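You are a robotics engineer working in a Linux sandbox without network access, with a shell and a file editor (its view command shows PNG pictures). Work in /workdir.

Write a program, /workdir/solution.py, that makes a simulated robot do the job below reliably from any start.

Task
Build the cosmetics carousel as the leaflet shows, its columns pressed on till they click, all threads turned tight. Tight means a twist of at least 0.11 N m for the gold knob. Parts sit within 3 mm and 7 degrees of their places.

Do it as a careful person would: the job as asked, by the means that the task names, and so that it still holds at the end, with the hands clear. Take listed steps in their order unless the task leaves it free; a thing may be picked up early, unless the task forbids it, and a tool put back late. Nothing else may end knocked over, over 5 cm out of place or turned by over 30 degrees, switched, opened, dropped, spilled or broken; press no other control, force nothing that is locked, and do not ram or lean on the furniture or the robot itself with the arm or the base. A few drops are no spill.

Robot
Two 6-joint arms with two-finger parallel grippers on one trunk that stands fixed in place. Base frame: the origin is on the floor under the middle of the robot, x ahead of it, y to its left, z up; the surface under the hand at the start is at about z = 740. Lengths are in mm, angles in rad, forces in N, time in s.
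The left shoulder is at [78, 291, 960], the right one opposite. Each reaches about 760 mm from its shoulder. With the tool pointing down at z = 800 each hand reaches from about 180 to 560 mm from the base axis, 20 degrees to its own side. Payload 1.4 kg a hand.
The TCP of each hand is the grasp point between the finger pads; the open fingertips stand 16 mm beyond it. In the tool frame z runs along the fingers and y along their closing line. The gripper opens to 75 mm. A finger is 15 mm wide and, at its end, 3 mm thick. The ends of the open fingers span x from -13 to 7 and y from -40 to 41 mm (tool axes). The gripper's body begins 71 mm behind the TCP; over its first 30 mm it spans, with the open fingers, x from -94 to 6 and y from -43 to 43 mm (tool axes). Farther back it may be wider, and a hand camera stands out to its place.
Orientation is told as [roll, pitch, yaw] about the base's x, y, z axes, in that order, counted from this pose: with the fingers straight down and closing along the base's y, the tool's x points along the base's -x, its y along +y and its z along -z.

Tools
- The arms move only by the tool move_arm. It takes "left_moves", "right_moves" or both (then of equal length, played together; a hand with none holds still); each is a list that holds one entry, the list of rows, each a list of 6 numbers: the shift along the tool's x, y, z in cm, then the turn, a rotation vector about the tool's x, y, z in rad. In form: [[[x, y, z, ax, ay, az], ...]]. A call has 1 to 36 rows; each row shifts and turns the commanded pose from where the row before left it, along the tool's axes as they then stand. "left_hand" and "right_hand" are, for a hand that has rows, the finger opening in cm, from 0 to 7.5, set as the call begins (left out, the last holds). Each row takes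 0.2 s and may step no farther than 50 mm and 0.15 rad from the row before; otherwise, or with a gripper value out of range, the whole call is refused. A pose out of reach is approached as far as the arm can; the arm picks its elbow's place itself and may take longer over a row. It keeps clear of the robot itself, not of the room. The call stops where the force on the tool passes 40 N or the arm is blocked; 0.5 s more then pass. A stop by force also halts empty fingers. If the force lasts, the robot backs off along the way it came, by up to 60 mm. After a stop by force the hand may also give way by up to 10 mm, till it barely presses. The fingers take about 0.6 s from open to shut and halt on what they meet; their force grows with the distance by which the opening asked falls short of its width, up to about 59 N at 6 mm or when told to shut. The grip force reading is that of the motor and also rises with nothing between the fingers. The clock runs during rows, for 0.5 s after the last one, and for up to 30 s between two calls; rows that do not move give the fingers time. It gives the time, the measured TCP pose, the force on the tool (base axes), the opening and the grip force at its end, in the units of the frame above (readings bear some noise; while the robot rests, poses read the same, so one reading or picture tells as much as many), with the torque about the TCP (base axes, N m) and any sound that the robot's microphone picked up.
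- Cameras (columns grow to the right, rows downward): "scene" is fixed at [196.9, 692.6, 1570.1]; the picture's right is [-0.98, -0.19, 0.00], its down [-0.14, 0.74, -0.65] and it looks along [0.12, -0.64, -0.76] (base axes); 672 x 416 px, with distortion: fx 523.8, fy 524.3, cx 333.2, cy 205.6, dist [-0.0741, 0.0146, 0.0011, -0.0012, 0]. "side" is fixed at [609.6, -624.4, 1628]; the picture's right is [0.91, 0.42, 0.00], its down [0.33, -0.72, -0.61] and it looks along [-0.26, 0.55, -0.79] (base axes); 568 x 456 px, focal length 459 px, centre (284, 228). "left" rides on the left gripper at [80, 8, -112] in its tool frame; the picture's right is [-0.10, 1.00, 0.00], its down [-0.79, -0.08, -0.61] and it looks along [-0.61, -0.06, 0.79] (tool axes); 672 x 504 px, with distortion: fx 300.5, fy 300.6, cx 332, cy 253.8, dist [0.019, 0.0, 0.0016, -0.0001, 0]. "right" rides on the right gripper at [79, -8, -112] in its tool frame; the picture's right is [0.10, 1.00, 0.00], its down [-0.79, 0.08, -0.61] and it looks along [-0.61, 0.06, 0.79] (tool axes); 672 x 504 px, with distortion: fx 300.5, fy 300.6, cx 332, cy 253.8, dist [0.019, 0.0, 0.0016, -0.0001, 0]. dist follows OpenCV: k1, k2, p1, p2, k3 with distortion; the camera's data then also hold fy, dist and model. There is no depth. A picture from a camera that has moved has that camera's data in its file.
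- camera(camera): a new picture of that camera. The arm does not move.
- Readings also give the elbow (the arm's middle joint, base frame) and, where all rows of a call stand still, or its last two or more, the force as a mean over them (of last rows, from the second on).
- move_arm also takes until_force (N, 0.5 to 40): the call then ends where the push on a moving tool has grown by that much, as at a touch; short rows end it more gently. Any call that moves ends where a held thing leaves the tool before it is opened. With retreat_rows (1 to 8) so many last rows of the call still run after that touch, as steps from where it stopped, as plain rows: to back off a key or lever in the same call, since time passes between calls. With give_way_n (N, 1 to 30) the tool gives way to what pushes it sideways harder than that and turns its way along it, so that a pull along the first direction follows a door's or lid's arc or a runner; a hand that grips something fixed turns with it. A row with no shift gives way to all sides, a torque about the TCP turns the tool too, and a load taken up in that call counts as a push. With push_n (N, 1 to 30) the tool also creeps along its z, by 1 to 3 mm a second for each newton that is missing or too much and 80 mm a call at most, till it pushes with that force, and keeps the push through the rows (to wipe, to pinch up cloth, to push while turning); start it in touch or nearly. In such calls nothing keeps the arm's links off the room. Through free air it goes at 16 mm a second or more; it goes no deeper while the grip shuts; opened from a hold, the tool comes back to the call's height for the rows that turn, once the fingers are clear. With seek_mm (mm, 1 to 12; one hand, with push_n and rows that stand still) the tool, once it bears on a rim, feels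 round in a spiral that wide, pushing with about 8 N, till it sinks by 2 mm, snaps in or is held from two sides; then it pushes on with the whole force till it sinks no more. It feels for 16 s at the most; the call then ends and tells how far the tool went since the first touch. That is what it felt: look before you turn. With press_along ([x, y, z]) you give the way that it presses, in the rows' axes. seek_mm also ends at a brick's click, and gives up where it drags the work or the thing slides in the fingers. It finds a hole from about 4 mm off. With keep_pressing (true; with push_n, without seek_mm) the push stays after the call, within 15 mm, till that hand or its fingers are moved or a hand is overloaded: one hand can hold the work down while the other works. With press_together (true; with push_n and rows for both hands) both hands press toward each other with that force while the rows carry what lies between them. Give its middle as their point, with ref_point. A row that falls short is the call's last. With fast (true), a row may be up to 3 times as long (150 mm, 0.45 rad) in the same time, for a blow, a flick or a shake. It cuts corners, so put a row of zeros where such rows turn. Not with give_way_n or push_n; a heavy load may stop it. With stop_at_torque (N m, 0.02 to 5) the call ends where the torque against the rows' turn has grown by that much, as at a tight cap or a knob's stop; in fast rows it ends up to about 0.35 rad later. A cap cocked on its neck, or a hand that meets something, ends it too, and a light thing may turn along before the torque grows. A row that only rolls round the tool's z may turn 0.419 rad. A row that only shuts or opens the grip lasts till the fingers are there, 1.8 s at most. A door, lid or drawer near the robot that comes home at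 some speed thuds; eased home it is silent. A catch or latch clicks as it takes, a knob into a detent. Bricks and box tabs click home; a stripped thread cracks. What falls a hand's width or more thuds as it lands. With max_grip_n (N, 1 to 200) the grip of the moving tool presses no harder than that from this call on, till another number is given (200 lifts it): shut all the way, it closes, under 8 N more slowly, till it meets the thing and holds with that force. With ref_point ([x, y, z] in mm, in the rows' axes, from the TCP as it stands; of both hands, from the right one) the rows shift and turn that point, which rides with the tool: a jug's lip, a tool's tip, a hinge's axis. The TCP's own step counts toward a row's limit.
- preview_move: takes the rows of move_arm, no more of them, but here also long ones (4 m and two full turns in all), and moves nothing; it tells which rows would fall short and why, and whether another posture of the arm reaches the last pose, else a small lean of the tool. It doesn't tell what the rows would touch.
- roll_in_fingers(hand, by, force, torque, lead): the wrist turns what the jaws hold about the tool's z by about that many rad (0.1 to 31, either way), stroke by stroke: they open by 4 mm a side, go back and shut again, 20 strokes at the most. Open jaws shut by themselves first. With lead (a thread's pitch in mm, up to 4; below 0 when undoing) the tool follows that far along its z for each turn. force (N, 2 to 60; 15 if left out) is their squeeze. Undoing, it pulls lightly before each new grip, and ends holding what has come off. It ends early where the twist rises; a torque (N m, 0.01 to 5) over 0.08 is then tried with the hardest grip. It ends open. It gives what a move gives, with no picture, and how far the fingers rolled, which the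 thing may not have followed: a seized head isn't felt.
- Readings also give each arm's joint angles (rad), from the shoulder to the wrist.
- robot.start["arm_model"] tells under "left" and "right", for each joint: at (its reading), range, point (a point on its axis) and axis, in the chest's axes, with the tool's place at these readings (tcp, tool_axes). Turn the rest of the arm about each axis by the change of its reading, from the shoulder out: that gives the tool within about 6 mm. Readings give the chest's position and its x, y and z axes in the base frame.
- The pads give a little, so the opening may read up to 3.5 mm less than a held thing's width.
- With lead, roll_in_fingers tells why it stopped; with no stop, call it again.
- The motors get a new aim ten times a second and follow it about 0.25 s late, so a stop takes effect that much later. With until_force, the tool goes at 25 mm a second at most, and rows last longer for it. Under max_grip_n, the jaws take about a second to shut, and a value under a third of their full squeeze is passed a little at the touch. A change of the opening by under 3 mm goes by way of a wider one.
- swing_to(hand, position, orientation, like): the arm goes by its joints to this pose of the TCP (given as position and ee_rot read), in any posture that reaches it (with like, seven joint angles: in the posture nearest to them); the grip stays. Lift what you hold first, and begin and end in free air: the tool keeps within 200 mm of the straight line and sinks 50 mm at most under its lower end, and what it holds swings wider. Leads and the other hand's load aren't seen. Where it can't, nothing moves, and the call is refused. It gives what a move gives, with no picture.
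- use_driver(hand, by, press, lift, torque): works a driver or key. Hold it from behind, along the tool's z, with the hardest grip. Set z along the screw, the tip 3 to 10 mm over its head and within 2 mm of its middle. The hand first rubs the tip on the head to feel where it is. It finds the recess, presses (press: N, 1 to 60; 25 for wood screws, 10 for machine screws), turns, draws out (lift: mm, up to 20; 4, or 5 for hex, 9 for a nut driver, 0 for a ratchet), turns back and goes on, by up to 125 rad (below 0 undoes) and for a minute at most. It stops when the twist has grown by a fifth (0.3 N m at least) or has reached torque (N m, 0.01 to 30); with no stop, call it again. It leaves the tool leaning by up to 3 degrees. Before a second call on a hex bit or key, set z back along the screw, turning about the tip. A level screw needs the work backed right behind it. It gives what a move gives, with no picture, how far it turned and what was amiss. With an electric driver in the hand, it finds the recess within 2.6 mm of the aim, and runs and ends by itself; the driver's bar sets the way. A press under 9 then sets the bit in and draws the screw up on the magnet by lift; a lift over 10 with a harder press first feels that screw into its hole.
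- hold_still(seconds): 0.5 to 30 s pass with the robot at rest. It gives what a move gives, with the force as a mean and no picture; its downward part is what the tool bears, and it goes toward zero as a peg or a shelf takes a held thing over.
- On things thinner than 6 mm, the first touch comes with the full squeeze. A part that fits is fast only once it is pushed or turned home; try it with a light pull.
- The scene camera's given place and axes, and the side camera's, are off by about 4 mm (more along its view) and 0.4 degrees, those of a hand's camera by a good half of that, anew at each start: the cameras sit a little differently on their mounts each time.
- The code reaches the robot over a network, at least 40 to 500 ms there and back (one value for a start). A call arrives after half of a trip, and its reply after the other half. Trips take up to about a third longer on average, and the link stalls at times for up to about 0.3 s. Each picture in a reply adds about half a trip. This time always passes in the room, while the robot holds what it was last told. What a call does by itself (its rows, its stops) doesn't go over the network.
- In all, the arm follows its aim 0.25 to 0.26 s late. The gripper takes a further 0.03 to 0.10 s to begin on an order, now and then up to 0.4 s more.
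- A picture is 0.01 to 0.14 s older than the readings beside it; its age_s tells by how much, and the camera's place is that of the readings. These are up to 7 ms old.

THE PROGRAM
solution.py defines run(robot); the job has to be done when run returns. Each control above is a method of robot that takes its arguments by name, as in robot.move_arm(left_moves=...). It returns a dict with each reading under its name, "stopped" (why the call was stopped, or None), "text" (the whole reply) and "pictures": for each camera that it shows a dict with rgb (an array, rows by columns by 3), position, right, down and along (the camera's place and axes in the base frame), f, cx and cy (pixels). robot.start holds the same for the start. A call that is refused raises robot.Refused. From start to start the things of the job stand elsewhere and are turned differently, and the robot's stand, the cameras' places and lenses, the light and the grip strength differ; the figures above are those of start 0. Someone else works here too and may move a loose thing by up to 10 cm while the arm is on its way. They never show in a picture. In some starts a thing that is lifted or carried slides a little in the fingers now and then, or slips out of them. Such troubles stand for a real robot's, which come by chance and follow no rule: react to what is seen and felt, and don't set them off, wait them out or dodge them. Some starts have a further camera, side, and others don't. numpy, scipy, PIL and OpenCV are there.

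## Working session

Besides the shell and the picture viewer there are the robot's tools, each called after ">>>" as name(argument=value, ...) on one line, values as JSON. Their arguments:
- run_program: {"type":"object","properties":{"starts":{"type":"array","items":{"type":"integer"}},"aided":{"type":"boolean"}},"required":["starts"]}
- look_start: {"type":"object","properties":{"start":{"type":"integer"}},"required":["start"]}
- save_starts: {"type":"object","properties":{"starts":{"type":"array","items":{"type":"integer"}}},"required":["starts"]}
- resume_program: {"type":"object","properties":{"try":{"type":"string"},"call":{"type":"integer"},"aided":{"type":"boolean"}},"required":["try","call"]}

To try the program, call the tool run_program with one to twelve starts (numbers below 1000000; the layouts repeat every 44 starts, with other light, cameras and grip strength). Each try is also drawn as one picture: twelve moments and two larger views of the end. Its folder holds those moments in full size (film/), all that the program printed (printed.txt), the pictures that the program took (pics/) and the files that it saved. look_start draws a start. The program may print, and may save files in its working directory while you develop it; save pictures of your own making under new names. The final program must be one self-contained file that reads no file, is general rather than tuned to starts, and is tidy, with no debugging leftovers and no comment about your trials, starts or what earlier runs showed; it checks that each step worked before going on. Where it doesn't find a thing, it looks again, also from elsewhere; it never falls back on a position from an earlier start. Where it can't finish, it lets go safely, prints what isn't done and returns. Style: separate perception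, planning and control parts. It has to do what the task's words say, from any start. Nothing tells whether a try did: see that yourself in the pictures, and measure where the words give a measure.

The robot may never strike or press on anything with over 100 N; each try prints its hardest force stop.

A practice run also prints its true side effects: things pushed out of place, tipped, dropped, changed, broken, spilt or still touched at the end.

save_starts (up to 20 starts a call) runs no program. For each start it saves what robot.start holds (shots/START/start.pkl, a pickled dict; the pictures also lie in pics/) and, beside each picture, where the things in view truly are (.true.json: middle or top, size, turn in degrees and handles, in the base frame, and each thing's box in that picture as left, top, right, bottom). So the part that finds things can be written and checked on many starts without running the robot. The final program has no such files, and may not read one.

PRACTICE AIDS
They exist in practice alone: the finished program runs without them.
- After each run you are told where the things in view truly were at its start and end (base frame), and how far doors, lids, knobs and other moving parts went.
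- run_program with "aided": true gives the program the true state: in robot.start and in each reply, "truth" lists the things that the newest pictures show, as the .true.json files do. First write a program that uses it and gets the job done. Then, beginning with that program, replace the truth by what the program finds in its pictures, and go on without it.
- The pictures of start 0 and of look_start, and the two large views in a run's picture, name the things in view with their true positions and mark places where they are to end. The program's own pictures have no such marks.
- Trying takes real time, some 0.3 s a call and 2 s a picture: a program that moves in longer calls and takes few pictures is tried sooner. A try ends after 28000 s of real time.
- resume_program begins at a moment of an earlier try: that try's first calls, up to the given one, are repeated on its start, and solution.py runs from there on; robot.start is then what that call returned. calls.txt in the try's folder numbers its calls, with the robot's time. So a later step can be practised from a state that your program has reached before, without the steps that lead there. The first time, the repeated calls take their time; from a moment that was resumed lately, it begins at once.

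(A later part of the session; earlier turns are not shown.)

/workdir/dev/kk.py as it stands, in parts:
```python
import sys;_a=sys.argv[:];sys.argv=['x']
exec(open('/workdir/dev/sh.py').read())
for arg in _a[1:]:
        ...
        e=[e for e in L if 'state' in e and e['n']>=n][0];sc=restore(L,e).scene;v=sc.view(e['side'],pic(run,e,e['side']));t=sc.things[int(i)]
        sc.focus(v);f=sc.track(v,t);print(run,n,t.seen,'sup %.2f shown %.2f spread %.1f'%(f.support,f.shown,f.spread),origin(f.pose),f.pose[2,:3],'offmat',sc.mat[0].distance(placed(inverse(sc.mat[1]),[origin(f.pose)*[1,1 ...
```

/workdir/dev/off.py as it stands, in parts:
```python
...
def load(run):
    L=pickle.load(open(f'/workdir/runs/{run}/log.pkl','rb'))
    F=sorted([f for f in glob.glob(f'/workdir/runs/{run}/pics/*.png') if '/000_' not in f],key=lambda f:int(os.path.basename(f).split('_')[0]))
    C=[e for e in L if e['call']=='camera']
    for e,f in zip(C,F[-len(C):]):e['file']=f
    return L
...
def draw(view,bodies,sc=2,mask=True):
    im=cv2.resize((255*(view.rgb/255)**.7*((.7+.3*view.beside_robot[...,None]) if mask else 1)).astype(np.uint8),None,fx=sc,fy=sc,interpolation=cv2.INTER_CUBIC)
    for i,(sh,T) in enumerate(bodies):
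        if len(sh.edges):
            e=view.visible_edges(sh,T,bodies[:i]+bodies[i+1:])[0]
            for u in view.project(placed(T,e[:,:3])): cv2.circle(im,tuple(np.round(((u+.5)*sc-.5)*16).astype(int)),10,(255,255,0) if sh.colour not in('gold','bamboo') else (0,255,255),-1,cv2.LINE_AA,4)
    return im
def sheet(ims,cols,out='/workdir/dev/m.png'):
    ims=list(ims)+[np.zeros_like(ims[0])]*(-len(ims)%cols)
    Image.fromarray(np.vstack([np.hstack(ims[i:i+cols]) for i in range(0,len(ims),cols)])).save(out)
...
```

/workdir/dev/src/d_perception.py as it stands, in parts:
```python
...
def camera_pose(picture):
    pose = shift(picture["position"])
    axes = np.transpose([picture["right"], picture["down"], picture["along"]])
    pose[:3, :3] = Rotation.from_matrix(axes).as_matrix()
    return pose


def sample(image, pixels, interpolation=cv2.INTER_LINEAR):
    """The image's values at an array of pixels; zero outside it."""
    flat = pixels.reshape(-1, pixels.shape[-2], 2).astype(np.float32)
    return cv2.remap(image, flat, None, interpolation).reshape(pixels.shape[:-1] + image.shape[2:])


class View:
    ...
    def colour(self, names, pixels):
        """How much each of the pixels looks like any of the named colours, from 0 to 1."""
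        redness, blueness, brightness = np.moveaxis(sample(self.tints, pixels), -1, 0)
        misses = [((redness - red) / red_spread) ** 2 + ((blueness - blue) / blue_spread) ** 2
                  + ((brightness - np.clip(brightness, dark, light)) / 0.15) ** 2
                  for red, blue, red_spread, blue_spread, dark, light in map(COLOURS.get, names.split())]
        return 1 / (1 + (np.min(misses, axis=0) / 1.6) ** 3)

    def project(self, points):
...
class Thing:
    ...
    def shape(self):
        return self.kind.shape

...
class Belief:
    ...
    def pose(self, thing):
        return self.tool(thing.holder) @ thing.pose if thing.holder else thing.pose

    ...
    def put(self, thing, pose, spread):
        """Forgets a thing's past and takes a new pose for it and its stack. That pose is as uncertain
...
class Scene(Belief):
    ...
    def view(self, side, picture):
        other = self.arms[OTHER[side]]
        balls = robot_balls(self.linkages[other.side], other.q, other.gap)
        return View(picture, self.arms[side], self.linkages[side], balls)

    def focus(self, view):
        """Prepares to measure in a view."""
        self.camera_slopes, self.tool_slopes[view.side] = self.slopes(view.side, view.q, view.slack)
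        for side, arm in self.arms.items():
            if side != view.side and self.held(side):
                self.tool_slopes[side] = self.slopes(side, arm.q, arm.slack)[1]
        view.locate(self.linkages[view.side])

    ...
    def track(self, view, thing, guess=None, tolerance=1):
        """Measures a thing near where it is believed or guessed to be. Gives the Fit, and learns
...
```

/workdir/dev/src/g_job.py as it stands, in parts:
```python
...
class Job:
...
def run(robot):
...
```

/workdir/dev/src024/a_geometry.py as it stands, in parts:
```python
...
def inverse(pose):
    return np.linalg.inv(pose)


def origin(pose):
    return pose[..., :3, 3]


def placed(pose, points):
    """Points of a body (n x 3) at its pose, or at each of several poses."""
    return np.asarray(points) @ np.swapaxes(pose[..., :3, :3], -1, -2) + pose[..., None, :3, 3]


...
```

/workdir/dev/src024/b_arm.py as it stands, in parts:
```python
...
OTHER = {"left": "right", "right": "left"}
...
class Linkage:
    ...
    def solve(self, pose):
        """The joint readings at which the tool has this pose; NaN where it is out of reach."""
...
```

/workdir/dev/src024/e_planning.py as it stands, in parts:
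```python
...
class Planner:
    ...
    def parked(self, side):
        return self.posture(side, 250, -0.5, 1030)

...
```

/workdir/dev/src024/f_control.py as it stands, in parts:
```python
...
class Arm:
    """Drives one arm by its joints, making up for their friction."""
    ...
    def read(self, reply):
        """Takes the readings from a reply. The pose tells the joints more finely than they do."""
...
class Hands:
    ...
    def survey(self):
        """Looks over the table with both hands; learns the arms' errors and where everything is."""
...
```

View /workdir/dev/m.png

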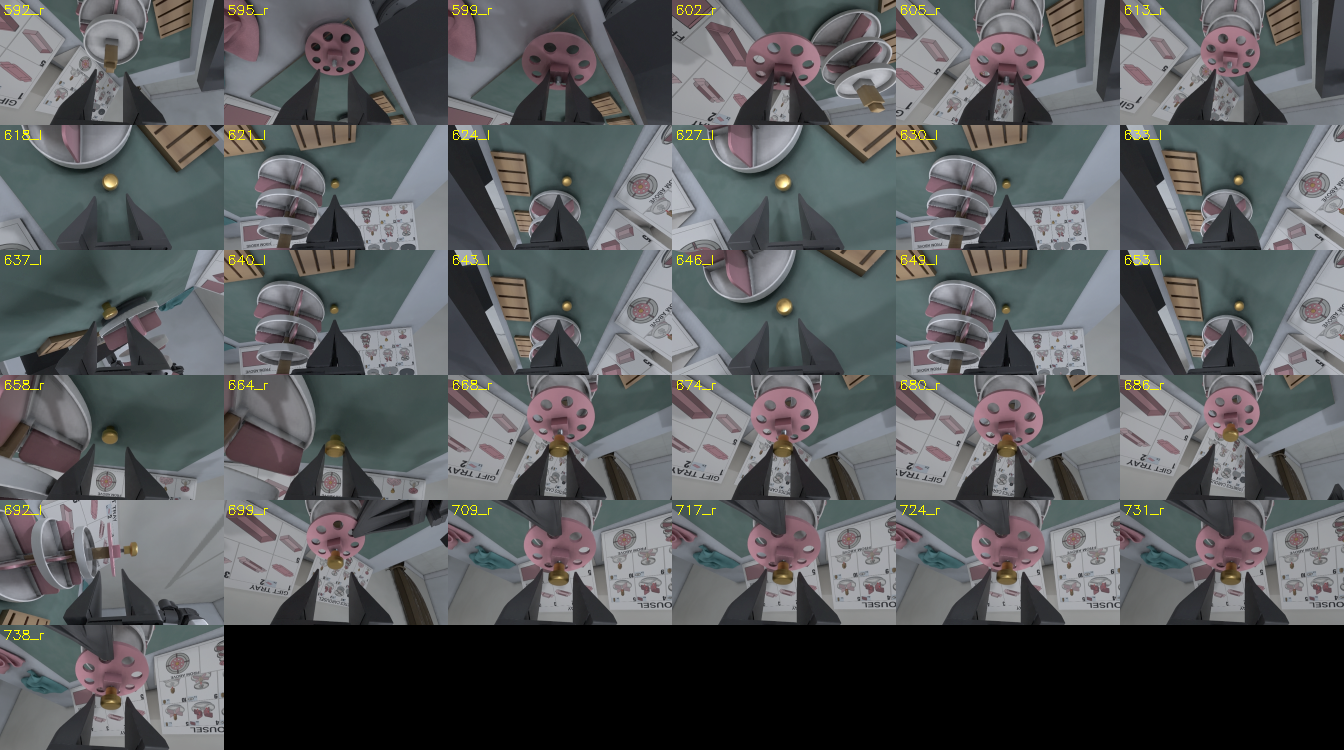

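```bash
cd /workdir; cat > dev/cl.py <<'EOF'
# replay helpers for tries without a log
import sys;_a=sys.argv[:];sys.argv=['x']
exec(open('/workdir/dev/sh.py').read())
import json
def P_(run,n,side=None):
    f=glob.glob(f'/workdir/runs/{run}/pics/{n:03d}_{side or "[lr]*"}.png')[0];d=json.load(open(f[:-3]+'json'));d['rgb']=np.array(Image.open(f).convert('RGB'));return os.path.basename(f)[4:-4].split('_')[-1],d
def setq(sc,side,p,gap):
    a=sc.arms[side];q=a.nominal.solve(camera_pose(p)@inverse(sc.linkages[side].mount));a.slack=np.sign(q-a.q);a.q=q;a.gap=gap
def surveyed(run):
    st=pickle.load(open(f'/workdir/shots/{run.split("start")[1]}/start.pkl','rb'))
    job=Job(types.SimpleNamespace(start=st,Refused=OSError));N=sorted(int(os.path.basename(f)[:3]) for f in glob.glob(f'/workdir/runs/{run}/pics/0*.png') if '000_' not in f)[:14];G=[75,75,75,0,0,75]+[0]*8
    def picture(s):
        side,p=P_(run,N.pop(0));assert side==s.side;setq(job.scene,side,p,G.pop(0));return p
    Arm.picture=picture;Arm.follow=lambda *a:None;job.hands.survey();return job
def V_(job,run,n,gap):
    side,p=P_(run,n);setq(job.scene,side,p,gap);job.scene.arms[OTHER[side]].q=job.planner.parked(OTHER[side]);v=job.scene.view(side,p);job.scene.focus(v);return v
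def report(sc,v,t):
    f=sc.track(v,t);pts=placed(f.pose,t.shape.inside);px=v.project(pts)
    print(t.seen,'sup %.2f shown %.2f spread %.1f'%(f.support,f.shown,f.spread),origin(f.pose),f.pose[:3,2],'tint %.2f'%v.colour(t.shape.colour,px).mean(),np.median(sample(v.tints,px),0),'n',len(f.weights));return f
def crop(v,shape,pose,h=40):
    u=v.project(placed(pose,[shape.centre])[0]);return cv2.getRectSubPix(draw(v,[(shape,pose)],4,False),(8*h,8*h),(4.*u[0],4.*u[1]))
EOF
echo ok
```

```text
ok
```

>>> save_starts(starts=[30803,30838,30841,30826,30836])

```text
shots/30803: start.pkl, pics/000_scene.true.json, pics/000_right.true.json, pics/000_left.true.json, pics/000_side.true.json
shots/30838: start.pkl, pics/000_scene.true.json, pics/000_right.true.json, pics/000_left.true.json, pics/000_side.true.json
shots/30841: start.pkl, pics/000_scene.true.json, pics/000_right.true.json, pics/000_left.true.json, pics/000_side.true.json
shots/30826: start.pkl, pics/000_scene.true.json, pics/000_right.true.json, pics/000_left.true.json, pics/000_side.true.json
shots/30836: start.pkl, pics/000_scene.true.json, pics/000_right.true.json, pics/000_left.true.json, pics/000_side.true.json
```

```bash
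cd /workdir; cat > /tmp/c1.py <<'EOF'
exec(open('/workdir/dev/cl.py').read())
run='024_start30803';job=surveyed(run);sc=job.scene;k=sc.things[19];print(origin(k.pose),k.pose[:3,2]);ims=[];p0=k.pose
for t in sc.things[1:19]:
    if t.kind.hold:t.pose=None
for n,gap in((618,44),(621,0),(624,0),(627,44),(637,44),(646,44),(658,44)):
    v=V_(job,run,n,gap);sc.put(k,p0,[3,3,.3,.01,.01,0]);f=report(sc,v,k);ims.append(crop(v,k.shape,f.pose))
sheet(ims,4)
EOF
python /tmp/c1.py
```

```text
[379.33  23.96 764.5 ] [0.43 0.89 0.12]
False sup 0.50 shown 1.00 spread 8.5 [378.4   20.56 764.5 ] [0.43 0.89 0.11] tint 0.83 [ 0.24 -0.67  0.26] n 55
False sup 0.46 shown 1.00 spread 4.2 [380.3   26.44 764.24] [0.43 0.89 0.12] tint 0.97 [ 0.23 -0.73  0.08] n 68
False sup 0.38 shown 1.00 spread 4.6 [381.92  24.5  764.4 ] [0.43 0.89 0.12] tint 0.98 [ 0.27 -0.68  0.26] n 55
False sup 0.31 shown 1.00 spread 8.8 [379.21  23.43 764.37] [0.43 0.89 0.12] tint 0.91 [ 0.25 -0.68  0.24] n 56
False sup 0.43 shown 1.00 spread 7.7 [379.31  21.86 765.9 ] [0.43 0.89 0.12] tint 0.71 [ 0.21 -0.48  0.16] n 40
False sup 0.37 shown 1.00 spread 8.7 [379.13  23.12 764.75] [0.43 0.89 0.12] tint 0.92 [ 0.25 -0.68  0.15] n 54
False sup 0.37 shown 1.00 spread 8.0 [378.57  22.31 764.67] [0.43 0.89 0.11] tint 0.91 [ 0.23 -0.73  0.09] n 72
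```

View /workdir/dev/m.png

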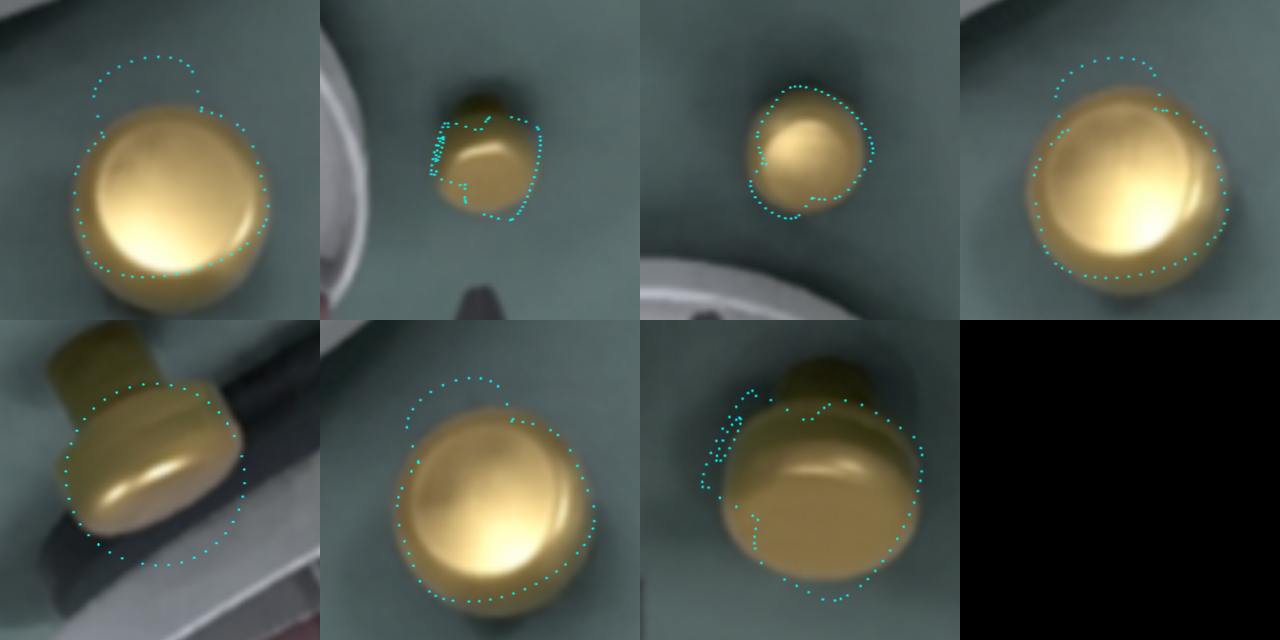

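```bash
cd /workdir && cmp solution.py dev/sol024.py && cat dev/src/*.py | cmp - solution.py && wc -l dev/src/*.py && grep -n "stem_turned" dev/src/*.py && ls /tmp/c1.py dev/*.py && ls -d runs/* 2>/dev/null | tail -5; ls
```

```text
   140 dev/src/a_geometry.py
   125 dev/src/b_arm.py
   266 dev/src/c_parts.py
   729 dev/src/d_perception.py
   421 dev/src/e_planning.py
   654 dev/src/f_control.py
   255 dev/src/g_job.py
  2590 total
dev/src/d_perception.py:302:def stem_turned(pose, views):
dev/src/d_perception.py:701:                pose = stem_turned(fit.pose, fit.views) if thing.kind is KNOB else fit.pose
/tmp/c1.py
dev/ba.py
dev/base.py
dev/cal1.py
dev/cal2.py
dev/cal3.py
dev/cal4.py
dev/cal5.py
dev/cal6.py
dev/cam.py
dev/cl.py
dev/crops.py
dev/cs.py
dev/dv.py
dev/e1.py
dev/e10.py
dev/e2.py
dev/e3.py
dev/e4.py
dev/e5.py
dev/e6.py
dev/e7.py
dev/e8.py
dev/ed.py
dev/ends.py
dev/fa.py
dev/fd.py
dev/fitkin.py
dev/fl.py
dev/ft.py
dev/hooks.py
dev/ins.py
dev/jump.py
dev/k22.py
dev/k40.py
dev/kin.py
dev/kk.py
dev/kn.py
dev/kp.py
dev/ks.py
dev/lay.py
dev/lg.py
dev/mock.py
dev/mockf.py
dev/mont.py
dev/off.py
dev/pl.py
dev/pl2.py
dev/pp.py
dev/rig.py
dev/rk.py
dev/rp.py
dev/rs.py
dev/run018.py
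dev/s38.py
dev/sc.py
dev/sh.py
dev/slab.py
dev/sol024.py
dev/sp.py
dev/st.py
dev/sv.py
dev/t1.py
dev/t10.py
dev/t11.py
dev/t2.py
dev/t3.py
dev/t4.py
dev/t5.py
dev/t6.py
dev/t7.py
dev/t8.py
dev/t9.py
dev/tg.py
dev/top.py
dev/tr.py
dev/vis0.py
dev/why.py
dev/wrap.py
dev/zoom.py
runs/024_start30836
runs/024_start30838
runs/024_start30839
runs/024_start30841
runs/024_start30842
dev
pics
runs
shots
solution.py
start0
trace.txt
```

```bash
cd /workdir && cat dev/src/d_perception.py | head -520
```

```text
# ======================================================================================
# Perception
# ======================================================================================

# Colours as log(red / green) and log(blue / green) with their spreads, and the range of the
# brightness as a log ratio to the mat's.
COLOURS = {
    "green": (-0.19, -0.12, 0.08, 0.07, -1.5, 1.0),
    "pink": (0.44, 0.02, 0.2, 0.12, -1.2, 2.0),
    "bamboo": (0.2, -0.45, 0.14, 0.19, -1.0, 2.0),
    "gold": (0.14, -0.72, 0.22, 0.36, -1.5, 2.5),
    "white": (0.03, -0.065, 0.08, 0.05, 0.15, 2.5),
    "grey": (-0.01, 0.005, 0.07, 0.06, -0.35, 0.4),
    "black": (-0.01, -0.02, 0.08, 0.07, -3.0, -0.1),
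}
WARM = ("pink", "bamboo", "pink bamboo", "gold")
FAINT = ("grey", "black", "gold")  # colours whose outlines are hard to place
FINGER_HULLS = (
    [(6, -1, 12.5), (6, 2, 11), (-7, -1, 12), (-7, 2, 11), (6.4, -1, -16), (6.4, 6.5, -16), (-30, 0, -16)],
    [(6.4, -1, -16), (6.4, 6.5, -16), (-30, 0, -16), (6.6, 22, -54), (7, 0, -66), (7, 24, -66), (-70, 0, -66)])
HAND_ROW = 362  # the gripper's body fills the hand camera's picture from this row down
SLIDE = np.array([2, 0.5, 2, 0.015, 0.05, 0.015])  # how a thing tends to move between the fingers
LEVELS = MAT_TOP + np.array([0, 36, 18, 60, 120, 178])  # where a fallen part may lie: on the mat, racks or trays
CELL = 3.0
FLOOR = np.stack(np.meshgrid(np.arange(120, 840, CELL), np.arange(-690, 570, CELL), 0.0, indexing="ij"), -1)[:, :, 0]


def camera_pose(picture):
    pose = shift(picture["position"])
    axes = np.transpose([picture["right"], picture["down"], picture["along"]])
    pose[:3, :3] = Rotation.from_matrix(axes).as_matrix()
    return pose


def sample(image, pixels, interpolation=cv2.INTER_LINEAR):
    """The image's values at an array of pixels; zero outside it."""
    flat = pixels.reshape(-1, pixels.shape[-2], 2).astype(np.float32)
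    return cv2.remap(image, flat, None, interpolation).reshape(pixels.shape[:-1] + image.shape[2:])


class View:
    """A hand camera's picture, the posture in which it was taken, and the balls round the other arm."""

    def __init__(self, picture, arm, linkage, other_arm):
        self.side, self.q, self.slack = arm.side, arm.q, arm.slack
        self.focal = np.array([picture["f"], picture.get("fy", picture["f"])])
        self.centre = np.array([picture["cx"], picture["cy"]])
        self.distortion = picture.get("dist", np.zeros(5))
        self.rgb = cv2.GaussianBlur(picture["rgb"].astype(np.float32), (0, 0), 0.7)
        self.locate(linkage)
        mask = np.ones(self.rgb.shape[:2], np.float32)
        mask[HAND_ROW:] = 0
        tool = linkage.tool(self.q, self.slack)
        for side, hull in itertools.product((1, -1), FINGER_HULLS):
            self.cover(mask, placed(tool, (np.array(hull) + [0, arm.gap / 2, 0]) * [1, side, 1]))
        self.beside_fingers = cv2.erode(mask, np.ones((9, 9)), borderValue=0)
        self.balls = other_arm[0], other_arm[1] + 2
        self.beside_robot = self.blot(self.beside_fingers.copy(), *self.balls)
        self.balance_colours()

    def locate(self, linkage):
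        self.pose = linkage.camera(self.q, self.slack)
        self.eye = origin(self.pose)

    def balance_colours(self):
        """Takes the grey gripper as the measure of the colour cast, the mat as that of the light."""
        grey = self.rgb[HAND_ROW + 30:HAND_ROW + 110, 230:440].mean(axis=(0, 1))
        red, green, blue = cv2.split(cv2.log(cv2.GaussianBlur(self.rgb, (0, 0), 0.7) * (grey.mean() / grey) + 3))
        self.tints = np.dstack([red - green, blue - green, (red + green + blue) / 3])
        mat = (red - green < -0.12) & (blue - green < -0.05)
        self.tints[..., 2] -= np.median(self.tints[mat, 2]) if mat.sum() > 2000 else np.log(60)

    def colour(self, names, pixels):
        """How much each of the pixels looks like any of the named colours, from 0 to 1."""
        redness, blueness, brightness = np.moveaxis(sample(self.tints, pixels), -1, 0)
        misses = [((redness - red) / red_spread) ** 2 + ((blueness - blue) / blue_spread) ** 2
                  + ((brightness - np.clip(brightness, dark, light)) / 0.15) ** 2
                  for red, blue, red_spread, blue_spread, dark, light in map(COLOURS.get, names.split())]
        return 1 / (1 + (np.min(misses, axis=0) / 1.6) ** 3)

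    def project(self, points):
        local = (points - self.eye) @ self.pose[:3, :3]
        depth = np.maximum(local[..., 2], 1.0)
        x, y = np.clip(local[..., 0] / depth, -4, 4), np.clip(local[..., 1] / depth, -4, 4)
        k1, k2, p1, p2 = self.distortion[:4]
        r = x * x + y * y
        swell = 1 + k1 * r + k2 * r * r
        return np.stack([x * swell + 2 * p1 * x * y + p2 * (r + 2 * x * x),
                         y * swell + 2 * p2 * x * y + p1 * (r + 2 * y * y)], axis=-1) * self.focal + self.centre

    def cover(self, mask, points):
        cv2.fillConvexPoly(mask, cv2.convexHull(np.round(self.project(points)).astype(np.int32)), 0)

    def blot(self, mask, centres, radii):
        depths = (centres - self.eye) @ self.pose[:3, 2]
        for pixel, radius, depth in zip(self.project(centres), radii, depths):
            if depth > 2 * radius:
                cv2.circle(mask, np.round(pixel).astype(int), int(self.focal[0] * radius / depth), 0, -1)
        return mask

    def shows(self, points, bodies):
        """Which points lie in the picture with neither the robot nor any of the bodies before them."""
        shown = sample(self.beside_fingers, self.project(points)) > 0.99
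        shown &= ~behind(*self.balls, self.eye[None], points)[0]
        middle = points.mean(axis=0)
        ray, spread = self.eye - middle, norm(points - middle).max()
        for shape, pose in bodies:
            away = placed(pose, [shape.centre])[0] - middle
            aside = norm(away - np.clip(away @ ray / (ray @ ray), 0, 1) * ray)
            if shown.any() and aside < shape.size + spread:
                local = placed(inverse(pose), np.r_[[self.eye], points[shown]])
                shown[shown] = ~shape.hides(local[0], local[1:])
        return shown

    def tinted(self, shape, pose, bodies):
        """Whether the picture has a body's colour where it should show that body."""
        points = placed(pose, shape.inside)
        shown = self.shows(points, bodies)
        return self.colour(shape.colour, self.project(points)) @ shown >= 0.2 * shown.sum()

    def visible_edges(self, shape, pose, bodies):
        """The edge samples that this view shows, and their share of all that face it."""
        edges = shape.edges
        eye = placed(inverse(pose), [self.eye])[0]
        toward = unit(eye - edges[:, :3])
        first, second = np.sum(toward * edges[:, 6:9], axis=1), np.sum(toward * edges[:, 9:12], axis=1)
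        crease = (np.minimum(first, second) > 0) & (np.sum(edges[:, 6:9] * edges[:, 9:12], axis=1) < 0.5)
        end_on = np.abs(np.sum(toward * edges[:, 3:6], axis=1)) > 0.97
        sliver = (np.maximum(first, second) < 0.12) & (np.minimum(first, second) < -0.7)
        edges = edges[((first * second < 0) | crease) & ~end_on & ~sliver]
        edges = edges[~shape.hides(eye, edges[:, :3])]
        if shape.colour == "gold":  # its outline doesn't show against itself
            edges = edges[~shape.hides(2 * edges[:, :3] - eye, edges[:, :3], 1.2) | (edges[:, 13] > 0)]
        shown = edges[self.shows(placed(pose, edges[:, :3]), bodies)] if len(edges) else edges
        return shown, shown[:, 12].sum() / (edges[:, 12].sum() + 1e-9)

    def edge_profiles(self, edges, pose, offsets, colour):
        """How strong an edge the picture shows at each offset across each sample, and by how many
        pixels a twist of the body moves the sample across itself."""
        points, rotation = placed(pose, edges[:, :3]), pose[:3, :3]
        pixels = self.project(points)
        slopes = (self.project(points + 0.01 * np.eye(3)[:, None]) - pixels) / 0.01
        along = unit(np.einsum("ni,inp->np", edges[:, 3:6] @ rotation.T, slopes))
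        across = along[:, ::-1] * [1, -1]
        gain = np.einsum("np,inp->ni", across, slopes)
        outward = np.where(np.sum(gain * (edges[:, 9:12] @ rotation.T), axis=1) < 0, -1, 1)[:, None]
        across, gain = across * outward, gain * outward
        stations = np.r_[offsets[0] - 0.5, offsets, offsets[-1] + 0.5]
        line = pixels[:, None] + stations[:, None] * across[:, None]
        values = sum(sample(self.rgb, line + step * along[:, None], cv2.INTER_CUBIC) for step in (-1, 0, 1))
        values = np.maximum(values / 3, 0)
        red, green, blue = np.moveaxis(values[:, 2:] - values[:, :-2], -1, 0)
        light = (red + green + blue) / 3
        strength = np.sqrt(light ** 2 + 1.5 * (red - green) ** 2 + 0.7 * (blue - green) ** 2)
        strength *= np.where(edges[:, 13:] * light > 0, 0.2, 1)
        strength /= cv2.blur(values.mean(axis=2), (21, 1))[:, 1:-1] + 20
        if colour == "gold":
            yellow = np.log((values[..., 0] + values[..., 1]) / 2 + 12) - np.log(values[..., 2] + 12)
            strength = np.where(edges[:, 13:], strength, 0.5 * np.abs(yellow[:, 2:] - yellow[:, :-2]) + 0.1 * strength)
        return strength * sample(self.beside_fingers, line[:, 1:-1]), np.c_[gain, np.cross(points - origin(pose), gain)]


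class Fit:
    """Fits a shape's edges to one or more views, from a guess of its pose and that guess's covariance.

    Afterwards, pose is the best pose, support the share of the visible edges that were found there,
    and shown the share of the edges that are visible. The pictures alone say that rows times the
    twist from the guess equals values, with noise of size one.
    """

    def __init__(self, shape, guess, covariance, views, bodies):
        self.shape, self.guess, self.views, self.bodies = shape, guess, views, bodies
        self.covariance = covariance + np.diag(np.repeat([1e-4, 1e-8], 3))
        self.twist, self.pose, self.support, self.spread = np.zeros(6), guess, 0.0, 0.0
        if self.choose_edges():
            self.search()
            if self.choose_edges():
                for reach in (3.0, 2.0, 1.5):
                    self.refine(reach)

    def choose_edges(self):
        seen = [(view, *view.visible_edges(self.shape, self.pose, self.bodies)) for view in self.views]
        seen = [sight for sight in seen if len(sight[1]) >= 10]
        self.seen = [(view, edges) for view, edges, _ in seen]
        self.shown = max((share for _, _, share in seen), default=0.0)
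        self.weights = np.concatenate([edges[:, 12] for _, edges in self.seen] or [[]])
        return bool(self.seen)

    def profiles(self, reach):
        offsets = np.arange(-reach, reach + 0.1, 0.5)
        strengths, gains = zip(*(view.edge_profiles(edges, self.pose, offsets, self.shape.colour)
                                 for view, edges in self.seen))
        return offsets, np.vstack(strengths), np.vstack(gains)

    def search(self):
        """Tries random twists, ever nearer to the best so far, against blurred edge profiles."""
        root = np.linalg.cholesky(self.covariance)
        spread = self.spread = np.percentile(norm(self.profiles(0.5)[2] @ root), 85)
        if spread < 0.9:
            return
        offsets, strength, gain = self.profiles(min(45, np.ceil(3 * spread + 2)))
        strength = np.tanh(strength / 0.07).astype(np.float32)
        strength[:, [0, -1]] = 0
        random, best, scale = np.random.default_rng(0), np.zeros((1, 6)), 1.1
        while scale * spread > 0.5:
            blurred = cv2.GaussianBlur(strength, (0, 1), max(0.5, 0.5 * scale * spread))
            tries = np.r_[best, best[random.integers(len(best), size=500)] + scale * random.normal(size=(500, 6))]
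            columns = np.clip(np.rint(2 * (tries @ (gain @ root).T - offsets[0])), 0, len(offsets) - 1).astype(int)
            score = blurred[np.arange(len(gain)), columns] @ self.weights / self.weights.sum()
            best, scale = tries[np.argsort(0.002 * norm(tries) ** 2 - score)[:12]], 0.6 * scale
        self.twist = root @ best[0]
        self.pose = twisted(self.guess, self.twist)

    def refine(self, reach):
        """Moves the pose to the edges that lie within reach pixels, giving outliers little say."""
        offsets, strength, gain = self.profiles(reach + 0.5)
        inner = strength[:, 1:-1]
        peaks = inner * (inner >= strength[:, :-2]) * (inner > strength[:, 2:])
        best = np.argmax(peaks * np.exp(-0.85 * (offsets[1:-1] / reach) ** 2), axis=1)
        before, peak, after = (strength[np.arange(len(best)), best + i] for i in range(3))
        found = np.clip((peak - 0.012) / 0.03, 0, 1) * (peaks.max(axis=1) > 0)
        between = np.clip(0.25 * (before - after) / np.minimum(before - 2 * peak + after, -1e-9), -0.5, 0.5)
        target = offsets[best + 1] + between + gain @ self.twist
        noise = np.hypot(0.22, 0.1 * norm(gain[:, :3]))
        prior = np.linalg.inv(self.covariance)
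        for _ in range(5):
            miss = target - gain @ self.twist
            say = np.sqrt(self.weights * found / (1 + (3 * miss / reach) ** 2)) / noise
            rows, values = gain * say[:, None], target * say
            self.twist = np.linalg.solve(rows.T @ rows + prior, rows.T @ values)
        basis, self.rows = np.linalg.qr(rows)
        self.values = basis.T @ values
        self.pose = twisted(self.guess, self.twist)
        self.support = np.average(np.sqrt(found) / (1 + (miss / (2.6 * noise)) ** 4), weights=self.weights)


def colour_share(views, colour, points, masks):
    """How much each point has the colour in the views that show it; 0 if none does."""
    total, count = 0.0, 0.3
    for view, mask in zip(views, masks):
        pixels = view.project(points)
        shown = sample(mask, pixels)
        total, count = total + shown * view.colour(colour, pixels), count + shown
    return total / count


def find_mat(views):
    """The mat as a body, or None."""
    green = colour_share(views, "green", FLOOR + MAT_TOP * UP, [view.beside_robot for view in views])
    mask = cv2.morphologyEx((green > 0.45).astype(np.uint8), cv2.MORPH_OPEN, np.ones((4, 4)))
    if mask.sum() < 1000:
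        return None
    patches = cv2.connectedComponents(cv2.dilate(mask, np.ones((9, 9))))[1] * mask
    points = FLOOR[patches == np.bincount(patches[patches > 0]).argmax()]
    yaw = wrapped(np.radians(cv2.minAreaRect(points[:, :2].astype(np.float32))[2]), QUARTER)
    points = placed(turn(Z, -yaw), points)
    low, high = points.min(axis=0), points.max(axis=0)
    return Shape().box(*(high - low)[:2] / 2 + 1, 0, MAT_TOP).done(), turn(Z, yaw) @ shift((low + high) / 2)


def blobs(kind, views, masks, mat, level, near):
    """The places at a level over and round the mat that look most like a blob of the kind's size and colour."""
    height, inner, outer = kind.blob
    share = colour_share(views, kind.shape.colour, FLOOR + (level + height) * UP, masks)
    cells = placed(inverse(mat[1]), FLOOR + TABLE_TOP * UP)
    steps = np.arange(-int(outer / CELL) - 3, int(outer / CELL) + 4) * CELL
    radius = np.hypot(*np.meshgrid(steps, steps))
    disc, ring = radius <= inner, (radius >= outer) & (radius < outer + 3 * CELL)
    score = cv2.filter2D(share, -1, disc / disc.sum() - 0.7 * ring / ring.sum())
    score *= np.interp(mat[0].distance(cells), [10, 60, 150, 200], [1, 0.35, 0.3, 0])
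    if kind in DIVIDERS:  # the leaflets beyond the mat show their likeness
        score *= cells[..., 0] < mat[0].corners[:, 0].max() + 20
    if near is not None:
        score *= np.interp(norm((FLOOR - near)[..., :2]), [80, 200], [2, 0.7])
    least = max(0.07, 0.45 * score.max())
    for _ in range(4):
        cell = np.unravel_index(score.argmax(), score.shape)
        if score[cell] < least:
            return
        yield FLOOR[cell] + level * UP
        score[norm(FLOOR - FLOOR[cell]) < max(25, 0.6 * inner)] = 0


def hub_turned(kind, pose, views, bodies):
    """The pose of a round part, turned so that its square hub lies on the strongest edges."""
    hub = Shape(kind.shape.colour).join(kind.shape, np.eye(4))
    hub.edges = hub.edges[norm(hub.edges[:, :2]) < 18]

    def strength(turned):
        total, weight = 0.0, 1e-9
        for view in views:
            edges = view.visible_edges(hub, turned, bodies)[0]
            if len(edges):
                profiles = view.edge_profiles(edges, turned, np.array([-0.5, 0, 0.5]), hub.colour)[0]
                total += np.tanh(profiles.max(axis=1) / 0.07) @ edges[:, 12]
                weight += edges[:, 12].sum()
        return total / weight

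    return max(pose @ turn(Z, np.radians(np.arange(-45, 45, 45 if kind is PLATE else 3))), key=strength)


def stem_turned(pose, views):
    """The knob's pose, turned about its head toward the dark hole in its stem if the views show one."""
    head = KNOB.hold[0] * UP
    poses = shift(placed(pose, [head])[0]) @ resting(range(0, 360, 4), range(90, 181, 4)) @ shift(-head)
    points = placed(poses, np.r_[[0.5 * UP], 5.4 * turn(Z, np.arange(8) * np.pi / 4)[:, :3, 0]])
    darkness, count = 0.0, 1.0
    for view in views:
        facing = np.sum(unit(origin(poses) - view.eye) * poses[:, :3, 2], axis=1) > 0.5
        brightness = sample(view.tints[..., 2], view.project(points))
        darkness += facing * np.clip(brightness[:, 1:].min(axis=1) - brightness[:, 0], -0.3, 0.6)
        count += facing
    darkness /= count
    return poses[darkness.argmax()] if darkness.max() > 0.2 else pose


def nearness(bodies, points):
    """How near the points come to any of the bodies."""
    return min(shape.distance(placed(inverse(pose), points)).min() for shape, pose in bodies)


def detect(kind, views, bodies, mat, near=None):
    """Searches the views for a part of this kind that is none of the known bodies; gives its Fit. A part
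    that has gone astray near a place may lie on other parts. Several views must agree on a divider, which
    much else resembles, and on any part while the search has only just begun."""
    shape, levels = kind.shape, [MAT_TOP] if near is None else LEVELS
    wary = kind in DIVIDERS or len(views) == 2
    masks = [view.beside_robot.copy() for view in views]
    alike = WARM if shape.colour in WARM else (shape.colour,)
    for (view, mask), (other, pose) in itertools.product(zip(views, masks), bodies):
        for hull in other.hulls(-2) if other.colour in alike else ():
            view.cover(mask, placed(pose, hull))
    best, best_score = None, 0.0
    for spot in (spot for level in levels for spot in blobs(kind, views, masks, mat, level, near)):
        probe = spot + kind.blob[0] * UP + kind.blob[1] * turn(Z, np.arange(6))[:, :3, 0]
        showing = [view for view in views if view.shows(probe, bodies).mean() > 0.6]
        showing = sorted(showing, key=lambda view: norm(view.eye - probe[0]))[:5]
        if not showing or spot[2] > MAT_TOP and (len(showing) < 2 or nearness(bodies, [spot]) > shape.size):
            continue
        shown_masks = [masks[views.index(view)] for view in showing]
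        steps = np.linspace(-1, 1, 9) * min(24, 0.6 * shape.size)
        places = spot + np.transpose(grid(steps, steps, [TABLE_TOP - MAT_TOP, 0] if shape.size < 50 else [0]))
        guesses = shift(places) @ grounded(shape, kind.rests)[:, None]
        inside = shape.inside[np.random.default_rng(0).permutation(len(shape.inside))[:40]]
        share = colour_share(showing, shape.colour, placed(guesses, inside), shown_masks).mean(axis=-1)
        share -= 0.0005 * norm(places[:, :2] - spot[:2])
        likeliest = np.argsort(-share.max(axis=1))[:8 if shape.size > 50 else 14]
        for rest in {0, *likeliest}:
            if share[rest].max() < max(0.25, 0.75 * share.max()):
                continue
            guess = guesses[rest, share[rest].argmax()]
            tip = min(0.13, 4.5 / shape.size)
            spread = lever(placed(guess, [shape.centre])[0], origin(guess)) * [4, 4, 4, tip, tip, 0.13]
            fit = Fit(shape, guess, spread @ spread.T, showing, bodies)
            fit = Fit(shape, fit.pose, spread @ spread.T / 4, showing, bodies)
            points = placed(fit.pose, shape.inside)
            coloured = colour_share(showing, shape.colour, points, shown_masks).mean()
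            gap, bottom = nearness(bodies, points), lowest(shape, fit.pose)
            borne = len(views) == 1 or bottom > TABLE_TOP - 8 and (bottom < MAT_TOP + 20 or gap < 10)
            score = fit.support + 0.5 * coloured
            agreed = not wary or len(fit.seen) >= (2 if fit.support > 0.66 else 3)
            plain = agreed and fit.support > 0.5 and fit.shown > 0.6 and coloured > 0.3
            if plain and borne and gap > (-5.5 if kind in DIVIDERS else -3) and score > best_score:
                best, best_score = fit, score
        if best and best.support > 0.65:
            break
    return best


@dataclass(eq=False)
class Thing:
    """A part in the room. Its pose is in the base frame, or in the tool's axes while it is held."""
    kind: Kind
    state: slice  # its place in the scene's covariance
    pose: np.ndarray = None
    holder: str = None
    base: "Thing" = None  # what it sits on
    seat: np.ndarray = None  # where it belongs on that
    seen: bool = False  # whether the newest picture showed it
    misses: int = 0  # how many pictures in a row should have shown it and did not

    @property
    def shape(self):
        return self.kind.shape

    @property
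    def lost(self):
        return self.pose is None or self.misses >= 2

    @property
    def confirmed(self):
        """Whether the newest picture showed the thing, or at least what it sits on."""
        return self.seen or bool(self.base) and self.base.seen and not self.lost

    @property
    def seated(self):
        """Whether the thing is in its place. A round base's spin is known only roughly."""
        period = self.kind.period if self.base.kind.period else 0
        misses = [twist_between(place, turned_like(self.pose, place, period))
                  for place in self.base.pose @ turn(Z, [-0.05, 0, 0.05]) @ self.seat]
        return any(norm(miss[:3]) < 3 and norm(miss[3:]) < np.radians(7) for miss in misses)


class Belief:
    """The arms' errors and all things' poses, with one Kalman filter over all of it."""

    def __init__(self, arms, pictures):
        self.arms, self.things = arms, []
        self.linkages, self.states, self.postures = {}, {}, {}
        count = len(ERROR_MEAN)
        for i, (side, arm) in enumerate(arms.items()):
            mount = inverse(arm.nominal.tool(arm.q)) @ camera_pose(pictures[side])
            self.linkages[side] = Linkage(side, mount, ERROR_MEAN)
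            self.states[side], self.postures[side] = slice(i * count, (i + 1) * count), arm.q
        self.covariance = np.diag(np.tile(ERROR_SPREAD, 2) ** 2)

    def add(self, kind, base=None, seat=None):
        size = len(self.covariance)
        self.covariance = np.pad(self.covariance, (0, 6))
        self.things.append(Thing(kind, slice(size, size + 6), base=base, seat=seat))
        return self.things[-1]

    def drift(self, side, q):
        """What was learnt of an arm's drift fades as the arm moves to another posture."""
        moved = np.maximum(np.abs(q - self.postures[side]) - 0.001, 0)
        if moved.any():
            keep = np.exp(-moved / 0.15 - norm(moved) / 0.8)
            drift = np.arange(len(self.covariance))[self.states[side]][DRIFT]
            self.covariance[drift] *= keep[:, None]
            self.covariance[:, drift] *= keep
            self.covariance[drift, drift] += (1 - keep ** 2) * ERROR_SPREAD[DRIFT] ** 2
            change = np.zeros(len(ERROR_MEAN))
            change[DRIFT] = (keep - 1) * self.linkages[side].errors[DRIFT]
            self.linkages[side], self.postures[side] = self.linkages[side].corrected(change), q

    def tool(self, side):
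        """Where the tool truly is."""
        arm = self.arms[side]
        self.drift(side, arm.q)
        return self.linkages[side].tool(arm.q, arm.slack)

    def pose(self, thing):
        return self.tool(thing.holder) @ thing.pose if thing.holder else thing.pose

    def held(self, side):
        return next((thing for thing in self.things if thing.holder == side), None)

    def stack(self, thing):
        """The thing and all that sits on it."""
        return [thing] + [upper for rider in self.things if rider.base is thing for upper in self.stack(rider)]

    def bodies(self, but=()):
        known = [thing for thing in self.things if thing.pose is not None and thing not in but]
        return [(thing.shape, self.pose(thing)) for thing in known] + [(PLATFORM, np.eye(4))]

    def put(self, thing, pose, spread):
        """Forgets a thing's past and takes a new pose for it and its stack. That pose is as uncertain
        as spread says, and as the thing that it sits on."""
        thing.pose, thing.misses = pose, 0
        follow = lever(origin(thing.base.pose), origin(pose)) if thing.base else np.zeros((6, 6))
        source = (thing.base or thing).state
        self.covariance[thing.state] = follow @ self.covariance[source]
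        self.covariance[:, thing.state] = self.covariance[:, source] @ follow.T
        self.loosen([thing], spread)
        for rider in self.things:
            if rider.base is thing:
                self.put(rider, pose @ rider.seat, [0.6, 0.5, 0.3, 0.03, 0.01, 0.01])

    def loosen(self, things, spread):
        """Allows that the things have moved as one body, by a twist of this spread about the first
        one's origin, or about the fingertips that hold it."""
        centre = PAD if things[0].holder else origin(things[0].pose)
        motion = np.zeros((len(self.covariance), 6))
        for thing in things:
            motion[thing.state] = lever(centre, origin(thing.pose)) * spread
        self.covariance += motion @ motion.T

    def spin(self, things, angle):
        """Takes in that the things have turned about the first one's axis."""
        centre = origin(things[0].pose)
        for thing in things:
            thing.pose = spun(thing.pose, centre, angle)
        self.loosen(things, [1, 1, 0.1, 0.003, 0.003, 0.03])

    def fall(self, thing):
        """Takes in that a thing has fallen. It is likeliest to be on whatever lay beneath it."""
        bodies = self.bodies(but=[thing])
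        while lowest(thing.shape, thing.pose) > MAT_TOP and nearness(bodies, placed(thing.pose, thing.shape.inside)) > 0:
            thing.pose = rise(-1) @ thing.pose
        self.loosen([thing], [3, 3, 5, 0.06, 0.06, 0.1])
        thing.misses = 2

    def surprise(self, rows, values):
        return values @ np.linalg.solve(rows @ self.covariance @ rows.T + np.eye(len(rows)), values)

    def learn(self, rows, values):
        """Takes in that rows times the belief's error equals values, with noise of size one."""
        cross = self.covariance @ rows.T
        gain = cross @ np.linalg.inv(rows @ cross + np.eye(len(rows)))
        change = gain @ values
        self.covariance -= gain @ cross.T
        self.covariance = (self.covariance + self.covariance.T) / 2
        for side, state in self.states.items():
            self.linkages[side] = self.linkages[side].corrected(change[state])
        for thing in self.things:
            if thing.pose is not None:
                thing.pose = twisted(thing.pose, change[thing.state])

    def level(self, thing):
        """Takes in that a thing stands flat on the mat or the table, if the pictures agree. They tell the
        shiny knob's lean only roughly."""
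        rows = np.zeros((3, len(self.covariance)))
        rows[:, thing.state][:, 2:5] = np.diag([1 / 0.2, 1 / 0.002, 1 / 0.002])
        tip = np.cross(thing.pose[:3, 2], UP)[:2] / 0.002
        options = [np.r_[(top - thing.pose[2, 3]) / 0.2, tip] for top in (MAT_TOP, TABLE_TOP)]
        values = min(options, key=norm) if thing.shape.size < 56 else options[0]
        if lean_of(thing.pose) < 0.25 and (thing.kind is KNOB and thing.pose[2, 3] < MAT_TOP + 8
                                           or self.surprise(rows, values) < 16):
            self.learn(rows, values)
```

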